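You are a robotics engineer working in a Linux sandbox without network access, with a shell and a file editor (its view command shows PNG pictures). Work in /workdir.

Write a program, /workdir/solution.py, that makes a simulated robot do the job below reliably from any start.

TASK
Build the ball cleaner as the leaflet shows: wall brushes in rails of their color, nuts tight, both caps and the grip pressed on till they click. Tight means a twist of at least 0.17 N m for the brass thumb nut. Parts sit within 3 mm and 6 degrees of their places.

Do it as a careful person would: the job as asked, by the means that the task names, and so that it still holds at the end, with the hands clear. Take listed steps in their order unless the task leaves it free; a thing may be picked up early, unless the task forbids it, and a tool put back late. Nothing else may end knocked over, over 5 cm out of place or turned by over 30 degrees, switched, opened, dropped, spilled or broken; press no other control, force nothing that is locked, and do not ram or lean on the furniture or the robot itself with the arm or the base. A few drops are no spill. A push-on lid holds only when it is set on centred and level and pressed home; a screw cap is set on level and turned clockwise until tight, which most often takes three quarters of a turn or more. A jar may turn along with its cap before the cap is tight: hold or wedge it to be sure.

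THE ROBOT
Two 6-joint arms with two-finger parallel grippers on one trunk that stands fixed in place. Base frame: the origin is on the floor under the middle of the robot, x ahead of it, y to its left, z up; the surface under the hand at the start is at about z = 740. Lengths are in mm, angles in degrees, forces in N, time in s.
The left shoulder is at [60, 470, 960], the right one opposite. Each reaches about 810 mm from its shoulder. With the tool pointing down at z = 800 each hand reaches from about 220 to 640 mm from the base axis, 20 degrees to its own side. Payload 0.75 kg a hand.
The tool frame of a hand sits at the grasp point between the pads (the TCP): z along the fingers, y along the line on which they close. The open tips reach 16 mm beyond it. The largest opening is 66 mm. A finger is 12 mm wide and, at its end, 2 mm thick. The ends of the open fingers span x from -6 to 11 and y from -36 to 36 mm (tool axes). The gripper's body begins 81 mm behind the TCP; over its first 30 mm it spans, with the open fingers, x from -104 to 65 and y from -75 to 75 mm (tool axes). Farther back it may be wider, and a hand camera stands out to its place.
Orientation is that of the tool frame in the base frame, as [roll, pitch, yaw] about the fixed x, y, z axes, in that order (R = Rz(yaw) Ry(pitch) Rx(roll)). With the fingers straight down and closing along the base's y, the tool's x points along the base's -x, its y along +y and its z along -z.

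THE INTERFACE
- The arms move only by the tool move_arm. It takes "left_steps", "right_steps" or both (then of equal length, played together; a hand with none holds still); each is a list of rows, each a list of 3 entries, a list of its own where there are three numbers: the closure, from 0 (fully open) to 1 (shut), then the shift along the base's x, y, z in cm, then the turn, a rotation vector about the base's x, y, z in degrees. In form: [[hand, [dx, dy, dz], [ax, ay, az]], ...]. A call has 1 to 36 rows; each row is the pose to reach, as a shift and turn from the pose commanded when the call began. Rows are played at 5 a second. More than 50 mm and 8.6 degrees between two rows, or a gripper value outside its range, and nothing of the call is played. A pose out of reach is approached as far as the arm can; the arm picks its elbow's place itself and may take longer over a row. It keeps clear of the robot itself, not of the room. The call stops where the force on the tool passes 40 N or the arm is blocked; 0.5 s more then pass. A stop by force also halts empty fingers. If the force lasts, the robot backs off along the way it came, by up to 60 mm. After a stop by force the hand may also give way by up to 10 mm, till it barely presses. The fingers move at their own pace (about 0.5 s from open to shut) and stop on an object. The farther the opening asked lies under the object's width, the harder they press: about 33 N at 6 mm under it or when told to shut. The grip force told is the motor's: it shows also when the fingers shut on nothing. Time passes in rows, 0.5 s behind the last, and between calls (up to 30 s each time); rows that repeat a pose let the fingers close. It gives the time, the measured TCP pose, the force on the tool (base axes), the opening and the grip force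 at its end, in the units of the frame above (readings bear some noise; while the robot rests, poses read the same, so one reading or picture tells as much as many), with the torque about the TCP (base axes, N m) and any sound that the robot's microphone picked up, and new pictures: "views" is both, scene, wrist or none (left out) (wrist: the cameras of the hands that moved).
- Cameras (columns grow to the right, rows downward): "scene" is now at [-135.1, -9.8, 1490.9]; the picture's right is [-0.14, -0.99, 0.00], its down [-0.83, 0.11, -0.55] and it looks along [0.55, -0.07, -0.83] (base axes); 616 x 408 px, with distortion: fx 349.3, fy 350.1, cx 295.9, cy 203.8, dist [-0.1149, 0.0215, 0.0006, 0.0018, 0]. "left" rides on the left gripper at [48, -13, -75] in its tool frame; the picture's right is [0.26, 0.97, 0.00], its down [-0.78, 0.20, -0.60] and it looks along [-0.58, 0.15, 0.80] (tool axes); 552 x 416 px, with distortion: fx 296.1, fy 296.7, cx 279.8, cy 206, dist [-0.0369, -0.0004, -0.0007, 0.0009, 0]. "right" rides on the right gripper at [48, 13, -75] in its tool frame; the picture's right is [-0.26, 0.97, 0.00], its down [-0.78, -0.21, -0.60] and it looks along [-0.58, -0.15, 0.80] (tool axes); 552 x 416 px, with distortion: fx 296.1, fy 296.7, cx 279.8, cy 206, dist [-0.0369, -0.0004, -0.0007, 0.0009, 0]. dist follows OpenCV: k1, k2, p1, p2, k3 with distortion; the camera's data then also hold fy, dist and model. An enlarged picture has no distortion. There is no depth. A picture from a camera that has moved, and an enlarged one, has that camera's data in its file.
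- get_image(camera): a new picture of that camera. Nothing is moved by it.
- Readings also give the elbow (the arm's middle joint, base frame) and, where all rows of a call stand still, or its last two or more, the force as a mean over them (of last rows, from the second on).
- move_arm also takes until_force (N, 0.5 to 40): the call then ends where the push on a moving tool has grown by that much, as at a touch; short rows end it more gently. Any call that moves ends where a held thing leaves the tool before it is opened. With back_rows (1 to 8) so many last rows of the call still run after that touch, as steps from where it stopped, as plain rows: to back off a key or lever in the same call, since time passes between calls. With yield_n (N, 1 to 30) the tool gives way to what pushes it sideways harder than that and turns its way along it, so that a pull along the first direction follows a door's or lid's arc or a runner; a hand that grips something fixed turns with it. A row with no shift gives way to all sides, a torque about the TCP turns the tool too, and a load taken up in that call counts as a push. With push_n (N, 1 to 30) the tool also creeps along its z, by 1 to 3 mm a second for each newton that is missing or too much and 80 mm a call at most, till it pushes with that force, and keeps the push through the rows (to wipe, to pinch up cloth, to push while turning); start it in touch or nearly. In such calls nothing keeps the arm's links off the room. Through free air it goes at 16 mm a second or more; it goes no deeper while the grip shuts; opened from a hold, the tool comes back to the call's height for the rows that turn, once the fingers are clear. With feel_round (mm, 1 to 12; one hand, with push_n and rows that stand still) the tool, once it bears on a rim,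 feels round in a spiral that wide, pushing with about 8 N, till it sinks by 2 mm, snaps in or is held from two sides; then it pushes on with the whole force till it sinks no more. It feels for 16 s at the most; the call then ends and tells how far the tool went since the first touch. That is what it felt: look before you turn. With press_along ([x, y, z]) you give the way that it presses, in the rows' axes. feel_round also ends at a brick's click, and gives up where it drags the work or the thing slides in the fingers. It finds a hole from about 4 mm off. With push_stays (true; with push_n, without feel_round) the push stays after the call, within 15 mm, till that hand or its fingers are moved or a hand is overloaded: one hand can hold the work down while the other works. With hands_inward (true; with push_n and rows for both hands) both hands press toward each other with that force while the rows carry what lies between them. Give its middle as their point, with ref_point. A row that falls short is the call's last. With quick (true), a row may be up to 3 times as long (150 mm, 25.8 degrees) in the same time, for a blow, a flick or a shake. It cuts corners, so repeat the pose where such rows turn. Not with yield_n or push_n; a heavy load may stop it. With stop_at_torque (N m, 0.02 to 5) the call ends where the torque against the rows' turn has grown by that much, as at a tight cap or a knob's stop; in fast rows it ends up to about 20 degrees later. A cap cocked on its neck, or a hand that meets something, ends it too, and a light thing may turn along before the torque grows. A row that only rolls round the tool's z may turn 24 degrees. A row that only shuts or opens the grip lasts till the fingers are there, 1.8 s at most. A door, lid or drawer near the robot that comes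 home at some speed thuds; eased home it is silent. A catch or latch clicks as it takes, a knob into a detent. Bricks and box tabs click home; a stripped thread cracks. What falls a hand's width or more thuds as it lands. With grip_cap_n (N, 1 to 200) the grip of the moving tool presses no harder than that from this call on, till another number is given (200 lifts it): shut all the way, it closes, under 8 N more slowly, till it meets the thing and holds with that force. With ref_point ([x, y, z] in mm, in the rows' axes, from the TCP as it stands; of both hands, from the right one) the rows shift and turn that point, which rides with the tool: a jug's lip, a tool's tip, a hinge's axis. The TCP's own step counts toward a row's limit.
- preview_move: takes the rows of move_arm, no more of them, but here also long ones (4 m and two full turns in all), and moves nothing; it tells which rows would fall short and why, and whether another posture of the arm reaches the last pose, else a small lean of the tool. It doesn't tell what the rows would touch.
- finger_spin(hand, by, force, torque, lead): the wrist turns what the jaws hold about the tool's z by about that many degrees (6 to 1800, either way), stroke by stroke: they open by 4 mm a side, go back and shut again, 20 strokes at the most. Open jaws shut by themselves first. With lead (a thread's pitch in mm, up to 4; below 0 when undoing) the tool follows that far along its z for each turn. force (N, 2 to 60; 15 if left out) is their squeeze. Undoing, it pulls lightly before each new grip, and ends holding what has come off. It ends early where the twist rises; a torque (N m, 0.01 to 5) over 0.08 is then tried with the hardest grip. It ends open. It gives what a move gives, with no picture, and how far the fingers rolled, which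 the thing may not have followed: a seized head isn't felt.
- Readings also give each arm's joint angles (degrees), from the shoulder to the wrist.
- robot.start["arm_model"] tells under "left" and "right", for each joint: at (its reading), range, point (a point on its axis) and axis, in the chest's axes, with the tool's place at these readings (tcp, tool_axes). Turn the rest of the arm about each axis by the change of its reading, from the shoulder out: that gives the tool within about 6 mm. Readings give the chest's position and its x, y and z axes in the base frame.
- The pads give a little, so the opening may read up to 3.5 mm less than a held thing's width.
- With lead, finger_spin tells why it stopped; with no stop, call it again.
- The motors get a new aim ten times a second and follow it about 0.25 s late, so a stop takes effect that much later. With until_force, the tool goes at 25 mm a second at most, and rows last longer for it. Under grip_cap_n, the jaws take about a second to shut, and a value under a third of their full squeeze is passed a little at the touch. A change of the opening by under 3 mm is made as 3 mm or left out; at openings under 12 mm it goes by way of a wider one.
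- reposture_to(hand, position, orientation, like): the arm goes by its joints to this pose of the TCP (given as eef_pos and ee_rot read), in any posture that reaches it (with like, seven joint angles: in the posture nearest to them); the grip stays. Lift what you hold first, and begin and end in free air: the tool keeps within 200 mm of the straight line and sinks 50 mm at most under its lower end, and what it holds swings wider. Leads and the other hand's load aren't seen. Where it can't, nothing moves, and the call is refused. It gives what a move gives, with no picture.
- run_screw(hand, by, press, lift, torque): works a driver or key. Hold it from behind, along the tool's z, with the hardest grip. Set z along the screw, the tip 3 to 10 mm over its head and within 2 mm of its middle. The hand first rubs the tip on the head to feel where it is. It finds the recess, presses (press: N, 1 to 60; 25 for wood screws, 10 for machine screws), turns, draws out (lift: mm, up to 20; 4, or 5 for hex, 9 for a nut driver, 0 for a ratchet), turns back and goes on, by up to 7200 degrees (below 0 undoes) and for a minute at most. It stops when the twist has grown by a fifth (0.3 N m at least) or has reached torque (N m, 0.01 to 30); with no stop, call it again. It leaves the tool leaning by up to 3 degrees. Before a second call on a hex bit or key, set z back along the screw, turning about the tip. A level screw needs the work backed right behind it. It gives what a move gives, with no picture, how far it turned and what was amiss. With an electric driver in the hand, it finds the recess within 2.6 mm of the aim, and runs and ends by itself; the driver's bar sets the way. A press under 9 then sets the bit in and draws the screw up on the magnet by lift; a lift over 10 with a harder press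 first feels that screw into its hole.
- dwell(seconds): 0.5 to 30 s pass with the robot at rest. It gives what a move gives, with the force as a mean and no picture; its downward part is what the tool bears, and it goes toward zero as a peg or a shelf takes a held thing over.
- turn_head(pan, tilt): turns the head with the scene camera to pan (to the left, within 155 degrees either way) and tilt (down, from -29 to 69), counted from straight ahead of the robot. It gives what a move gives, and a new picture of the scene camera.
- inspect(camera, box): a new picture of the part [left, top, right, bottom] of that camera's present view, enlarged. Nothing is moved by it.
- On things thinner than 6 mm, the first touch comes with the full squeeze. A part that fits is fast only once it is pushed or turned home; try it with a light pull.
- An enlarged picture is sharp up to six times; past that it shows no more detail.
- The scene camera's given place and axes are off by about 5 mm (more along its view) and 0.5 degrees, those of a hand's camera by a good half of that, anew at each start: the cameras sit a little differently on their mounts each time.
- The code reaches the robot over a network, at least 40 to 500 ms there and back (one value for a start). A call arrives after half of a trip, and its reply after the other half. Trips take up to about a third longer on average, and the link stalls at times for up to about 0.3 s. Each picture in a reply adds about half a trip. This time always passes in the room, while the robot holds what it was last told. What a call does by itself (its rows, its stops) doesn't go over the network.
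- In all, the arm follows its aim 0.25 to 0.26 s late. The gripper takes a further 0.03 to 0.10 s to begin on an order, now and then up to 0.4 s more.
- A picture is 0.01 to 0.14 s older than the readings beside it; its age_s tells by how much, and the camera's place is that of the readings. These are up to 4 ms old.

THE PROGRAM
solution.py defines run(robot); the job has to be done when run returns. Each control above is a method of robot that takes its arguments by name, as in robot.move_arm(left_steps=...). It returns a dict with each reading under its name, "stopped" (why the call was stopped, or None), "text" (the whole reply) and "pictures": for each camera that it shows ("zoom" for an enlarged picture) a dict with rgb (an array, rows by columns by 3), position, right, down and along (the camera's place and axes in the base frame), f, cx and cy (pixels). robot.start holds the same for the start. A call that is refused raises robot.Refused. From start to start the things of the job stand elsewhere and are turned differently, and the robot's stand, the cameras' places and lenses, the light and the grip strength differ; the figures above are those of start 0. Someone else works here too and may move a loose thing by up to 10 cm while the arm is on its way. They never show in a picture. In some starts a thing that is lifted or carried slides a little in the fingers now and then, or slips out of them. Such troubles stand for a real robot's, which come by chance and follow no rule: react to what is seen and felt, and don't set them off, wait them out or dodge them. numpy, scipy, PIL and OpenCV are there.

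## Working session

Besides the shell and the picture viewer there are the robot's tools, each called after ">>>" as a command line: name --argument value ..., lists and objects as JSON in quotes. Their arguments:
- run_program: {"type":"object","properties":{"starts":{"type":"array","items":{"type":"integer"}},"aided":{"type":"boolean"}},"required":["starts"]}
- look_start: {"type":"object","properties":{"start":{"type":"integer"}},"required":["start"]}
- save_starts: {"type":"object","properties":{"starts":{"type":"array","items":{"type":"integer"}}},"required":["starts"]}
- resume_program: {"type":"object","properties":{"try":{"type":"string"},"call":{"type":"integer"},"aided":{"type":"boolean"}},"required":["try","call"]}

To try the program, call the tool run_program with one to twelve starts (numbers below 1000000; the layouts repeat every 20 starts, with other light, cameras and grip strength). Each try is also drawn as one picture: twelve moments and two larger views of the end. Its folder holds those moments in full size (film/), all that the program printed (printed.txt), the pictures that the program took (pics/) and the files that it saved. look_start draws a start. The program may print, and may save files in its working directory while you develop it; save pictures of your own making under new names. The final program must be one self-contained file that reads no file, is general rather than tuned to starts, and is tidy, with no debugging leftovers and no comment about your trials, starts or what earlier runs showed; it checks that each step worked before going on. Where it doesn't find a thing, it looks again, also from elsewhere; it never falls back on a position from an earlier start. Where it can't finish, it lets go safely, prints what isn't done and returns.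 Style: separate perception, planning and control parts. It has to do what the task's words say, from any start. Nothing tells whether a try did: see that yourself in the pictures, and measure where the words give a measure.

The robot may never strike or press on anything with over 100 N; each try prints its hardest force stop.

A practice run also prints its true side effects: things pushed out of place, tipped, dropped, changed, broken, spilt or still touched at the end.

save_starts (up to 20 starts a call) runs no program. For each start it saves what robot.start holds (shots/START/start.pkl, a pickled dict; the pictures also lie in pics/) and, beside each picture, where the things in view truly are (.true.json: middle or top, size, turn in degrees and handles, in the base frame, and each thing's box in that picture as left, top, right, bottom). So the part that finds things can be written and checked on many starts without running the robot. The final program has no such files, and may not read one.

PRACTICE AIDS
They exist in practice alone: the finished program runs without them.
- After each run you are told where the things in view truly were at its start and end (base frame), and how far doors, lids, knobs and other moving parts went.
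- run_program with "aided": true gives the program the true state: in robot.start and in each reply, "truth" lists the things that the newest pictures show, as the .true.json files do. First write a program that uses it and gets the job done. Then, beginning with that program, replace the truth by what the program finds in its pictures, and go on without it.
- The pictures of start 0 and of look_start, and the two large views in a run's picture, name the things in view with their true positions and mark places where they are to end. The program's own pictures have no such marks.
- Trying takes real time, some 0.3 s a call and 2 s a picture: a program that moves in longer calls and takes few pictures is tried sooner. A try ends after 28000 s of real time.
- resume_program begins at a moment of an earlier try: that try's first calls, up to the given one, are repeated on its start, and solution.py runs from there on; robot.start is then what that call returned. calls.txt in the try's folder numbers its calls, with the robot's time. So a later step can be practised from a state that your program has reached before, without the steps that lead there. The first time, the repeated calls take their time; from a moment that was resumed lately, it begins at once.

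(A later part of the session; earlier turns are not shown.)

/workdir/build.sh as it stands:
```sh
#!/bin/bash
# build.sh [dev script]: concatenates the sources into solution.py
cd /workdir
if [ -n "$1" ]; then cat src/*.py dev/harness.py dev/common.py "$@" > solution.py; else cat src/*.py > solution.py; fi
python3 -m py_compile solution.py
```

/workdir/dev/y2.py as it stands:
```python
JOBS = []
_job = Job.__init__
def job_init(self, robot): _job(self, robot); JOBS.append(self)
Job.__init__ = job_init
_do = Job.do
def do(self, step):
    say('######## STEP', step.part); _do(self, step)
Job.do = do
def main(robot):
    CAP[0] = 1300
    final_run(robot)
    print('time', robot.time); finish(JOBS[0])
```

```bash
cd /workdir && cat src/ea_plan.py dev/harness.py dev/common.py
```

```text
# =============================================================================
# Planning: where each part goes, and how it is held on the way
# =============================================================================


class Halt(Exception):
    """Something cannot be done; the text says what."""


class Mishap(Halt):
    """Something did not go as expected, and is worth another try."""


class Grasp:
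    """How a part is held, in its own frame; `flat` faces also fix its turn in the fingers."""

    def __init__(self, spot, yaw, lean, width, flat, cost):
        self.width, self.flat, self.cost = width, flat, cost
        self.frame, self.tool = upright(*spot, yaw), hand_pose(spot, yaw, lean)
        self.opening = min(OPEN, width + 18) if width else 0


class Place(namedtuple("Place", "base seat entry leave rest")):
    """A seat on a base; a part meets it at the height `entry`, is brought down to `leave` and stays at `rest`."""

    @property
    def pose(self):
        return self.base.pose @ self.seat

    def offset_of(self, part):
        """How far a part is from the seat, along the axes of the base."""
        return (inverse(self.base.pose) @ part.pose - self.seat)[:3, 3]

    def tool_for(self, part, height, aside=(0, 0)):
        """The tool's pose that holds a part at a height over the seat."""
        return self.base.pose @ pose((*aside, height)) @ self.seat @ inverse(part.local)


TURNS = [upright(yaw=yaw) for yaw in range(0, 360, 20)]
USUAL_LEANS = (0, 10, 18, 26, 34, 42)
# The leans with which a part that lies on its side or on its head is taken and turned up.
TURNING_LEANS = (-25, -40, 50, -50, 63, -63, 90, -90, 140, -130, 180)


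def grasps(spots, width, flat=False, leans=USUAL_LEANS, best=0):
    """Grasps at spots that are given as (spot, yaw, cost)."""
    return [Grasp(spot, yaw, lean, width, flat, cost + abs(lean - best) / 10)
            for spot, yaw, cost in spots for lean in leans]


def all_round(height, cost=0):
    return [((0, 0, height), yaw, cost) for yaw in range(0, 360, 20)]


def round_grasps(height, width, fallen_height):
    """Grasps on a round part: the usual ones, and dearer ones for when it has fallen over."""
    return grasps(all_round(height), width) + grasps(all_round(fallen_height, 4), width, leans=(*TURNING_LEANS, 40))


BRUSH_GRASPS = grasps([((-1, 0, 55), 0, 0), ((1, 0, 55), 180, 3)], 40, True, (-20, -10, *USUAL_LEANS), 18) \
    + grasps([((-3.5, 0, 54), yaw, 6) for yaw in (0, 180)], 40, True, (*TURNING_LEANS[:8], 42)) \
    + grasps([((-3.5, 0, z), yaw, 9) for z in (30, 8) for yaw in (0, 180)], 40, True, (90, -90, 63, -63, 117, -117))
GRASPS = {
    "floor brush": grasps(all_round(20), 23),
    "red wall brush": BRUSH_GRASPS,
    "blue wall brush": BRUSH_GRASPS,
    "rotor": grasps(all_round(60), 12) + grasps(all_round(55, 4), 12, leans=TURNING_LEANS[:8]),
    "seal ring": grasps([((*polar(75, ear + side * 24), height), ear + side * 114, cost)
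                         for ear in (0, 110, -110) for side in (-1, 1) for height, cost in ((3, 0), (7, 4))], 9, True),
    "lid": grasps([((*PORT, 13), yaw, cost) for yaw, cost in ((30, 0), (-30, 0), (0, 1), (150, 2), (-150, 2))], 49),
    "nut": round_grasps(11, 25, 10),
    "port cap": round_grasps(9, 58, 5),
    "bushing": round_grasps(15, 30, 11),
    "crank": grasps([((0, -16, 9), -90, 0), ((0, -16, 9), 90, 3)], 22.5, True)
    + grasps([((*CRANK_PIN, 25), yaw, 6) for yaw in (0, 180)], 8, leans=(*TURNING_LEANS[:8], 0, 42)),
    "shaft cap": round_grasps(9, 20.6, 7),
    "grip": round_grasps(22, 21.6, 22),
}
# The wrist turns a nut about the tool's own axis.
SPIN_HEIGHT = 11.5
SPINS = grasps([((*polar(-PINCH[0], yaw), SPIN_HEIGHT), yaw, 0) for yaw in range(0, 360, 20)], 25, leans=(0,))
TUB_BY_WALL = grasps([((-74.5, 0, 68), yaw, cost) for yaw, cost in ((-90, 0), (90, 0.5))], 9, True, (15, 26, 34))
TUB_BY_POST = grasps([((0, 0, 44), yaw, 0) for yaw in (-90, 90)], 8, leans=(0, 10, 18))


def pokes(part):
    """Ways to set shut fingertips on the top of a part."""
    return grasps(all_round(part.model.high[2] + TIP), 0, leans=(0, 10))


def swivels(grip):
    """Grasps in which the grip can tip along with the crank that it stands on."""
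    return [grasp for grasp in grasps(all_round(22), 21.6, leans=(0, 10))
            if abs((grip.local @ grasp.tool)[0, 1]) > 0.97]


# A step sets a part on the first free seat of its base, and leaves it "loose", "pressed" or "screwed".
Step = namedtuple("Step", "part base seats entry leave finish")
LEAFLET = [
    Step("floor brush", "tub", [upright(z=FLOOR)], POST_TOP - FLOOR, 0, "loose"),
    *[Step(f"{colour} wall brush", "tub", [upright(*polar(62.75, angle), FLOOR, angle)
                                           for angle in RAILS if RAILS[angle] == colour], RAIL_TOP - FLOOR, 25, "loose")
      for colour in ("red", "blue", "red", "blue")],
    Step("rotor", "tub", [upright(z=40)], POST_TOP - 40, 0, "loose"),
    Step("seal ring", "tub", [upright(z=RIM)], STUD_TOP - RIM, 6, "loose"),
    Step("lid", "tub", [upright(z=RIM + 5)], STUD_TOP - RIM - 5, 1, "loose"),
    *[Step("nut", "tub", [upright(*at, RIM + 10) for at in STUDS], STUD_TOP - RIM - 10, 7, "screwed")] * 3,
    Step("port cap", "lid", [upright(*PORT, 9)], 8, 1, "pressed"),
    Step("bushing", "lid", [upright(z=-1.5)], 46.5, 0, "loose"),
    Step("crank", "rotor", [upright(z=69)], 18.5, 0, "loose"),
    Step("grip", "crank", [upright(*CRANK_PIN, CRANK_TOP)], 25, 7, "pressed"),
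    Step("shaft cap", "rotor", [upright(z=81)], 6.5, 2.5, "pressed"),
]
# Here both hands reach all of the tub from straight above.
WORKPLACE = upright(292, -35, 0, 6)
BARE_TABLE = Area((370, 0), (120, 360))
# A held part is first looked at this far over the entry of its seat.
HOVER = 32


def handy(tool):
    """Tells whether a hand points downward with its fingers about level with each other."""
    return tool[2, 2] < -0.42 and abs(tool[2, 1]) < 0.35


class Planner:
    """Chooses the arm, the grasp and the seat, within reach and clear of all things."""

    def __init__(self, arms, scene):
        self.arms, self.scene = arms, scene

    def clear(self, tool, opening, but):
        """Tells whether the hand at a pose is free of the trunk, the table and all things but one."""
        lumps = [(lump, tool @ at) for lump, at in fingers(opening)] + [(lump, tool) for lump in PALM]
        corners = np.vstack([apply(at, lump.vertices) for lump, at in lumps])
        bearers = [bearer for bearer in self.scene.bearers if bearer.name in ("board", "lid") and bearer is not but]
        if TRUNK.meets(corners, 20) or np.any(corners[:, 2] < self.scene.support(corners[:, :2], bearers).max(0) - 2.5):
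            return False
        points = np.vstack([np.zeros((0, 3))] + [apply(thing.pose, thing.model.points) for thing in self.scene.things
                                                 if thing is not but and thing.name != "board"])
        points = points[np.linalg.norm(points - tool[:3, 3], axis=1) < 180]
        return not any(lump.meets(apply(inverse(at), points), 1.5) for lump, at in lumps)

    def reaches(self, arm, tool):
        """Tells whether an arm reaches a pose with its wrist neither straight nor rolled to its end."""
        joints = arm.posture(tool) if arm.stretch(tool) < arm.REACH - 6 and arm.bend(tool) > 15 else None
        return joints is not None and abs(joints[5]) < 165 and abs(joints[3]) < 100 and joints[4] > 10

    def workable(self, arm, tool, rise, opening, but):
        """Tells whether an arm can come straight down to a pose from some height."""
        return self.reaches(arm, lifted(tool, rise)) and self.reaches(arm, tool) and self.clear(tool, opening, but)

    def awkwardness(self, arm, tool):
        """A cost for turning the wrist far, for holding it straight and for reaching far."""
        away = tool[:3, 3] - arm.shoulder
        twist = wrap(yaw_of(tool @ DOWN) - np.degrees(np.arctan2(away[1], away[0])))
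        return (twist / 130) ** 2 + (22 / (arm.bend(tool) + 1)) ** 2 + (arm.stretch(tool) / 600) ** 4

    def holds(self, thing, where, choices):
        """Yields the workable ones of some grasps on a thing at a pose as (cost, arm, grasp), best first."""
        ranked = [(grasp.cost + self.awkwardness(arm, where @ grasp.tool), arm, grasp)
                  for grasp in choices if handy(where @ grasp.tool) for arm in self.arms]
        for cost, arm, grasp in sorted(ranked, key=lambda entry: entry[0]):
            if self.workable(arm, where @ grasp.tool, 50, grasp.opening, thing):
                yield cost, arm, grasp

    def hold(self, thing, choices):
        """The best arm and grasp for a thing where it stands."""
        for _, arm, grasp in self.holds(thing, thing.pose, choices):
            return arm, grasp
        raise Halt(f"no hand can reach the {thing.name}")

    def delivery(self, arm, part, grasp, places, limit=np.inf):
        """The cost and the first of some places that suits a part that is held in some way, or None."""
        turned = [(rank, place._replace(seat=place.seat @ spin))
                  for rank, place in enumerate(places) for spin in TURNS[:1 if part.period else None]]
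        ranked = [(3 * rank + self.awkwardness(arm, place.pose @ grasp.tool), place)
                  for rank, place in turned if handy(place.pose @ grasp.tool)]
        for cost, place in sorted(ranked, key=lambda entry: entry[0]):
            tool = lifted(place.pose @ grasp.tool, place.leave)
            if cost < limit and self.workable(arm, tool, place.entry + HOVER - place.leave, grasp.width + 8, part):
                return cost, place
        return None

    def direct(self, part, where, places):
        """The best arm and grasp to take a part from a pose to one of some places, or None."""
        best, least = None, np.inf
        choices = [grasp for grasp in GRASPS[part.name] if tilt_of(grasp.tool) + tilt_of(places[0].seat) > 110]
        for cost, arm, grasp in self.holds(part, where, choices):
            if cost >= least:
                break
            found = self.delivery(arm, part, grasp, places, least - cost)
            if found:
                best, least = (arm, grasp), cost + found[0]
        return best

    def seats(self, part, step):
        """The places of a step that no other part has taken."""
        bases = self.scene.named(step.base)
        if not bases:
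            raise Mishap(f"the {step.base} is not in sight")
        rest = 0 if step.finish == "loose" else step.leave
        places = [Place(bases[0], seat, step.entry, step.leave, rest) for seat in step.seats]
        return [place for place in places if not any(
            twin is not part and twin.parent is place.base and np.linalg.norm(place.offset_of(twin)[:2]) < 15
            for twin in self.scene.named(part.name))]

    def sitting_poses(self, part, step):
        """The poses that a part may have once it is set on one of its seats."""
        return [lifted(place.pose, height) for place in (self.seats(part, step) if self.scene.named(step.base) else ())
                for height in {0, place.leave}]

    def stops(self, part):
        """Places on the bare table with room for a part and a hand; the more upright and the nearer first."""
        spots = grid(BARE_TABLE, 40)
        size = np.abs(np.r_[part.model.low[:2], part.model.high[:2]]).max()
        for thing in self.scene.things:
            if thing is not part:
                local = apply(inverse(thing.pose), np.insert(spots, 2, thing.pose[2, 3], axis=1))
                outside = np.maximum(np.maximum(thing.model.low - local, local - thing.model.high), 0)
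                spots = spots[np.linalg.norm(outside, axis=1) > size + (20 if thing.name == "board" else 45)]
        spots = sorted(spots, key=lambda spot: np.linalg.norm(spot - part.pose[:2, 3]))[::3][:8]
        return [Place(self.scene.table, upright(*spot, 0, yaw) @ rest, 0, 0, 0) for rest in rests(part.name)
                for spot in spots for yaw in range(0, 360, 45 if part.period or abs(rest[2, 2]) < 0.999 else 360)]

    def detour(self, part, holds, places):
        """One of some arms and grasps, and a stop from which the part gets on to some places or more upright."""
        stops = self.stops(part)
        for stop in stops:
            found = next(((arm, grasp, delivery[1]) for arm, grasp in holds
                          if (delivery := self.delivery(arm, part, grasp, [stop]))), None)
            better = [other for other in stops if tilt_of(other.seat) < tilt_of(stop.seat) - 20
                      and np.linalg.norm((other.seat - stop.seat)[:2, 3]) < 35][::-1]
            if found and (not places or self.direct(part, found[2].pose, places)
                          or better and self.direct(part, found[2].pose, better)):
                return found
        raise Halt(f"no hand can bring the {part.name} to its place")

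    def pick(self, part, step):
        """The arm and the grasp that take a part to its seat, or else to a stop on the way there."""
        places = self.seats(part, step)
        return self.direct(part, part.pose, places) or self.detour(
            part, [hold[1:] for hold in islice(self.holds(part, part.pose, GRASPS[part.name]), 12)], places)[:2]

    def place(self, arm, part, places):
        """Where to bring a held part: to one of some places if its grasp will do, else to a stop."""
        found = self.delivery(arm, part, part.grasp, places)
        return found[1] if found else self.detour(part, [(arm, part.grasp)], places)[2]

    def seat_of(self, part, step):
        """The place of a step in which a part sits, or is as deep as it goes before it is made fast, or None."""
        for place in self.seats(part, step) if part.parent else ():
            off = inverse(place.pose) @ part.pose
            if np.linalg.norm(off[:2, 3]) < 2.7 and -4 < off[2, 3] < place.rest + (4.7 if place.rest else 2.7) \
                    and tilt_of(off) < 12 and (not part.period or abs(yaw_of(off)) < 5.5):
                return place
        return None

    def lookouts(self, spots):
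        """Yields for each of some spots an arm, the pose from which its camera looks down on it, and the spot."""
        for spot in spots:
            arm = max(self.arms, key=lambda arm: arm.sign * spot[1])
            away = spot - arm.shoulder[:2]
            goals = [hand_pose((*spot, TABLE_HEIGHT), np.degrees(np.arctan2(away[1], away[0])), lean)
                     @ pose((25, 0, -190)) for lean in (0, 15, 30)]
            for goal in [goal for goal in goals if self.workable(arm, goal, 0, OPEN, None)][:1]:
                yield arm, goal, spot


# ---- development harness ----
import pickle, os, sys, time as _time, json, traceback
np.set_printoptions(precision=2, suppress=True, linewidth=170)
LOG = []
CAP = [1e9]
class TimeUp(Exception): pass
class Recorder:
    def __init__(s, robot):
        s._r = robot; s.start = robot.start; s.Refused = robot.Refused; s.n = 0; s.time = robot.start.get('time'); s.truth = robot.start.get('truth')
    def __getattr__(s, name):
        def f(**kw):
            if s.time > CAP[0]: raise TimeUp()
            r = getattr(s._r, name)(**kw); s.n += 1; s.time = r.get('time', s.time); s.truth = r.get('truth', s.truth)
            LOG.append(dict(n=s.n, name=name, args=kw, reply={k: ({c: {a: b for a, b in p.items() if a != 'rgb'} for c, p in v.items()} if k == 'pictures' else v) for k, v in r.items()}))
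            extra = [l for l in r['text'].splitlines() if not l.startswith(('time', 'left_', 'right_', 'chest', 'head', 'left joints', 'right joints', 'stops so far'))]
            if name not in ('inspect', 'get_image', 'turn_head') and (extra or r['stopped']): say('   >>', name, r['stopped'], '||', ' | '.join(extra)[:700])
            return r
        return f
REC = None
_out = []
def say(*a):
    _out.append(f"[{REC.n} {REC.time}] " + ' '.join(str(x) for x in a))
def overlay(pic, members, T, bl, col, im=None, scale=2):
    if im is None: im = cv2.resize(np.ascontiguousarray(pic.rgb[:, :, ::-1]), None, fx=scale, fy=scale, interpolation=cv2.INTER_CUBIC)
    o = Outline(pic, members, T, bl, limit=1500)
    if len(o):
        for u, v in pic.project(apply(T, o.points)):
            cv2.circle(im, (int(((u + .5) * scale - .5) * 4), int(((v + .5) * scale - .5) * 4)), 4, col, -1, cv2.LINE_AA, 2)
    return im
_match = Scene.match
_ims = {}
FITS = []
def match(self, shot, frame, members, blockers, least, doubt=None):
    t0 = _time.process_time()
    prior = frame.seen_from(shot.camera)[0]
    f = _match(self, shot, frame, members, blockers, least, doubt)
    name = getattr(frame, 'name', 'fingers'); cam = 'scene' if shot.camera is self.head else [a.side for a in self.body.arms if a.camera is shot.camera][0]
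    tw = pose_twist(inverse(prior) @ f.pose)
    say(f"  fit {cam} {name}{'+' if len(members) > 1 else ''} share {f.share:.2f} n {f.count} twist {tw.round(1)} {_time.process_time() - t0:.1f}s", '' if f.share >= least else 'REJECTED')
    key = f"{REC.n:03d}_{cam}"
    im = overlay(shot.picture, members, f.pose, blockers, ((255, 0, 255) if len(members) > 1 else (0, 255, 255)) if f.share >= least else (0, 0, 255), _ims.get(key))
    _ims.clear(); _ims[key] = im
    cv2.imwrite(f"o_{key}.jpg", im, [cv2.IMWRITE_JPEG_QUALITY, 88])
    FITS.append(dict(n=REC.n, cam=cam, name=name, pose=f.pose, cov=f.cov, share=f.share, joints={a.side: a.joints for a in self.body.arms}, aim={a.side: a.aim for a in self.body.arms}, width={a.side: a.width for a in self.body.arms}, world=frame.pose, campose=shot.camera.pose, group=len(members)))
    return f
Scene.match = match
def truth_pose(t):
    yaw = t['yaw'] + 90; c = np.array(t['centre'], float); n = t['name']
    name = {'ball cleaner tub': 'tub', 'round floor brush': 'floor brush', 'paddle rotor': 'rotor', 'teal bushing': 'bushing', 'ball cleaner lid': 'lid', 'crank arm': 'crank', 'brass thumb nut': 'nut', 'green port cap': 'port cap', 'black shaft cap': 'shaft cap', 'red crank grip': 'grip'}.get(n, n)
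    if 'grip' in n: name = 'grip'
    if name not in KINDS: return None, None
    m = KINDS[name].model; mid = (m.low + m.high) / 2
    if name == 'rotor': mid = np.array([-10.2, 0, 44])
    T = upright(0, 0, 0, yaw); T[:3, 3] = c - apply(T, mid)
    return name, T
def dev_run(robot, main):
    global REC
    REC = Recorder(robot)
    try: main(REC)
    except TimeUp: say('TIME UP')
    except BaseException as e:
        say('EXC', traceback.format_exc()[-1500:]); print(traceback.format_exc()[-600:])
    finally:
        pickle.dump(dict(log=LOG, fits=FITS, start={k: v for k, v in robot.start.items() if k != 'pictures'}), open('log.pkl', 'wb'))
        open('say.txt', 'w').write('\n'.join(_out) + '\n')
_follow = Body.follow
def follow(self, ways, speed, free=True):
    r = _follow(self, ways, speed, free)
    for a, w in ways.items():
        say(f"move {a.side[0]} by {(a.tool_at(w[-1]) - a.tool_at(w[0]))[:3,3].round(1)} off {(a.tool.pose - a.tool_at(w[-1]))[:3,3].round(1)} Fz {a.force[2]} w {a.width}" + ('' if free else ' C'))
    return r
Body.follow = follow
_grip = Body.grip
def grip(self, a, opening):
    _grip(self, a, opening); say('grip', a.side, a.opening, '->', a.width, a.squeeze, a.force)
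Body.grip = grip
_strain = Body.strain
def strain(self, a, aim):
    r = _strain(self, a, aim); say('  strain', a.tool.pose[:3, 3].round(1), 'F', a.force, 'T', a.torque, 'w', a.width, 'clicks', self.clicks); return r
Body.strain = strain
_roll = Body.roll
def roll(self, a, angle, *b, **k):
    r = _roll(self, a, angle, *b, **k); say('  ROLL to', round(angle, 1), 'STOP' if r else '', 'J7', a.joints[5].round(1), 'aim', a.aim[5].round(1), 'pos', a.tool.pose[:3, 3].round(1), 'F', a.force, 'T', a.torque, 'w', a.width, a.squeeze); return r
Body.roll = roll
def truths():
    out = []
    for t in REC.truth or []:
        n, T = truth_pose(t)
        if n: out.append((n, T, t))
    return out
def say_truth(scene, *names):
    T = truths(); tub = [p for n, p, _ in T if n == 'tub']
    for n, p, t in T:
        if n in names:
            q = inverse(tub[0]) @ p if tub and n != 'tub' else p
            if n == 'tub' or not tub or np.linalg.norm(q[:2, 3]) < 130: say('   TRUTH', n, q[:3, 3].round(1), round(yaw_of(q), 1), {k: v for k, v in t.items() if k not in ('name', 'centre', 'yaw', 'box', 'camera', 'size')})
_lower = Skills.lower
def lower(self, arm, part, place, aside=(0, 0)):
    say('  before lower', pose_twist(inverse(place.pose) @ part.pose).round(1), 'aside', np.round(aside, 1))
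    h = _lower(self, arm, part, place, aside)
    say('  LOWERED', part.name, h.round(1), pose_twist(inverse(place.pose) @ part.pose)[3:].round(1), 'F', arm.force)
    return h
Skills.lower = lower
_approach = Skills.approach
def approach(self, arm, part, grasp):
    t = part.pose @ grasp.tool
    say('===== APPROACH', part.name, arm.side, grasp.frame[:3, 3].round(), 'yaw', round(yaw_of(grasp.frame)), 'lean', round(180 - tilt_of(grasp.tool)), 'tilt', round(180 - tilt_of(t)), 'w', grasp.width, 'at', part.pose[:3, 3].round())
    _approach(self, arm, part, grasp)
Skills.approach = approach
_take = Skills.take
def take(self, arm, part):
    _take(self, arm, part); say('  in hand', pose_twist(part.grasp.tool @ part.local).round(1))
Skills.take = take
_release = Skills.release
def release(self, arm, part, place):
    try: _release(self, arm, part, place)
    finally:
        say('  RELEASED', part.name, pose_twist(inverse(place.pose) @ part.pose).round(1)); say_truth(self.scene, part.name, 'rotor' if place.base is not part.root else '')
Skills.release = release
_steer = Skills.steer
def steer(self, arm, grip, grasp, press):
    crank = grip.parent
    try: _steer(self, arm, grip, grasp, press)
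    finally:
        say('  STEERED', press, 'clicks', self.body.clicks, 'crank', pose_twist(inverse(self.scene.tub.pose) @ crank.pose).round(1), 'grip', pose_twist(grip.local).round(1)); say_truth(self.scene, 'rotor', 'crank', 'grip')
Skills.steer = steer
_screw = Skills.screw
def screw(self, arm, nut, grasp, place):
    try: _screw(self, arm, nut, grasp, place)
    finally: say('  SCREWED', place.offset_of(nut).round(1)); say_truth(self.scene, 'nut', 'tub', 'lid')
_wrench = Skills.wrench
def wrench(self, arm, nut):
    r = _wrench(self, arm, nut); say('  WRENCHED', round(r, 2)); say_truth(self.scene, 'nut'); return r
Skills.wrench = wrench
Skills.screw = screw
_drag = Skills.drag
def drag(self, arm, tub, grasp, goal):
    _drag(self, arm, tub, grasp, goal); say('  DRAGGED', tub.pose[:3, 3].round(1), round(yaw_of(tub.pose), 1)); say_truth(self.scene, 'tub')
Skills.drag = drag
_survey = Scene.survey
def survey(self):
    t0 = _time.process_time(); _survey(self)
    say('SURVEY', f'{_time.process_time() - t0:.0f}s', 'missing', [t.name for t in self.missing], '; '.join(f"{t.name} {t.pose[:3, 3].round()} {yaw_of(t.pose):.0f}" for t in self.things if not t.rides_on(self.tub)))
Scene.survey = survey
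_accept = Scene.accept
def accept(self, thing, sightings):
    top = sorted(sightings, key=lambda s: -s.score)[:4]
    say('  SIGHT', thing.name, ' | '.join(f"{s.score:.2f} {s.ground[:3, 3].round()} y{yaw_of(s.ground):.0f} t{tilt_of(s.stance.rest):.0f}" for s in top))
    return _accept(self, thing, sightings)
Scene.accept = accept
_realign = Scene.realign
def realign(self, shot, thing):
    r = _realign(self, shot, thing); say('  REALIGN', r); return r
Scene.realign = realign
_mishap = Halt.__init__
def mishap(self, *a):
    _mishap(self, *a); say('MISHAP' if isinstance(self, Mishap) else 'HALT', *a)
Halt.__init__ = mishap
def layout(robot):
    d = [np.abs(np.array(pickle.load(open(f'/workdir/shots/{i}/start.pkl', 'rb'))['left_eef_pos']) - robot.start['left_eef_pos']).sum() for i in range(20)]
    return int(np.argmin(d))
def steps(*names):
    return [next(s for s in LEAFLET if s.part == n) for n in names]
def finish(job):
    job.skills.park(); tub = job.scene.tub; job.scene.measure(job.scene.zoom(np.vstack([tub.corners, tub.corners + 50 * UP])), tub); say_truth(job.scene, *KIT)
final_run = run
def run(robot): dev_run(robot, main)
DROPS = {}
_insert0 = Skills.insert
def insert0(self, arm, part, place):
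    if DROPS.get(part.name):
        share = DROPS[part.name].pop(0)
        self.move(self.parking([o for o in self.body.arms if o is not arm]))
        aims = arm.leading(arm.paced(self.route(arm, place.tool_for(part, place.entry + HOVER)), 32)); n = max(1, int(share * len(aims)))
        rows = arm.rows(aims[:n + 2])
        for r in rows[n - 1:]: r[0] = float(max(0, 1 - (part.grasp.width + 8) / 66))
        self.body.call('move_arm', **{f'{arm.side}_steps': rows}); arm.lose_aim(); self.body.grip(arm, 0)
        say('DEV DROP', part.name, 'from', part.pose[:3, 3].round()); part.lose()
        raise Mishap(f'the {part.name} was let go')
    _insert0(self, arm, part, place)
Skills.insert = insert0
_hunt = Scene.hunt
def hunt(self, thing, shot, area, hints):
    t0 = _time.process_time(); r = _hunt(self, thing, shot, area, hints)
    say('  HUNT', thing.name, np.round(area.middle), r, thing.pose[:3, 3].round(1), 'tilt', round(tilt_of(thing.pose)), f'{_time.process_time() - t0:.0f}s')
    for n, p, t in truths():
        if n == thing.name and np.linalg.norm(p[:2, 3] - area.middle) < 220: say('    TRUE', {k: v for k, v in t.items() if k not in ('box', 'camera')})
    return r
Scene.hunt = hunt
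_set_down = Skills.set_down
def set_down(self, arm, part, place):
    say('  SET DOWN', part.name, place.pose[:3, 3].round(), 'tilt', round(tilt_of(place.pose))); _set_down(self, arm, part, place)
Skills.set_down = set_down
```

```bash
cd /workdir && ./build.sh dev/y2.py && timeout 500 python3 dev/mock.py dev/y2.py 0 2>&1 | tail -5; ls runs | tail -3
```

```text
The ball cleaner is built.
time 825.0999999999996
robot time 825 cpu 9
020_start19
020_start8
020_start9
```

```bash
cd /workdir && ./build.sh dev/y2.py && tail -12 solution.py
```

```text
JOBS = []
_job = Job.__init__
def job_init(self, robot): _job(self, robot); JOBS.append(self)
Job.__init__ = job_init
_do = Job.do
def do(self, step):
    say('######## STEP', step.part); _do(self, step)
Job.do = do
def main(robot):
    CAP[0] = 1300
    final_run(robot)
    print('time', robot.time); finish(JOBS[0])
```

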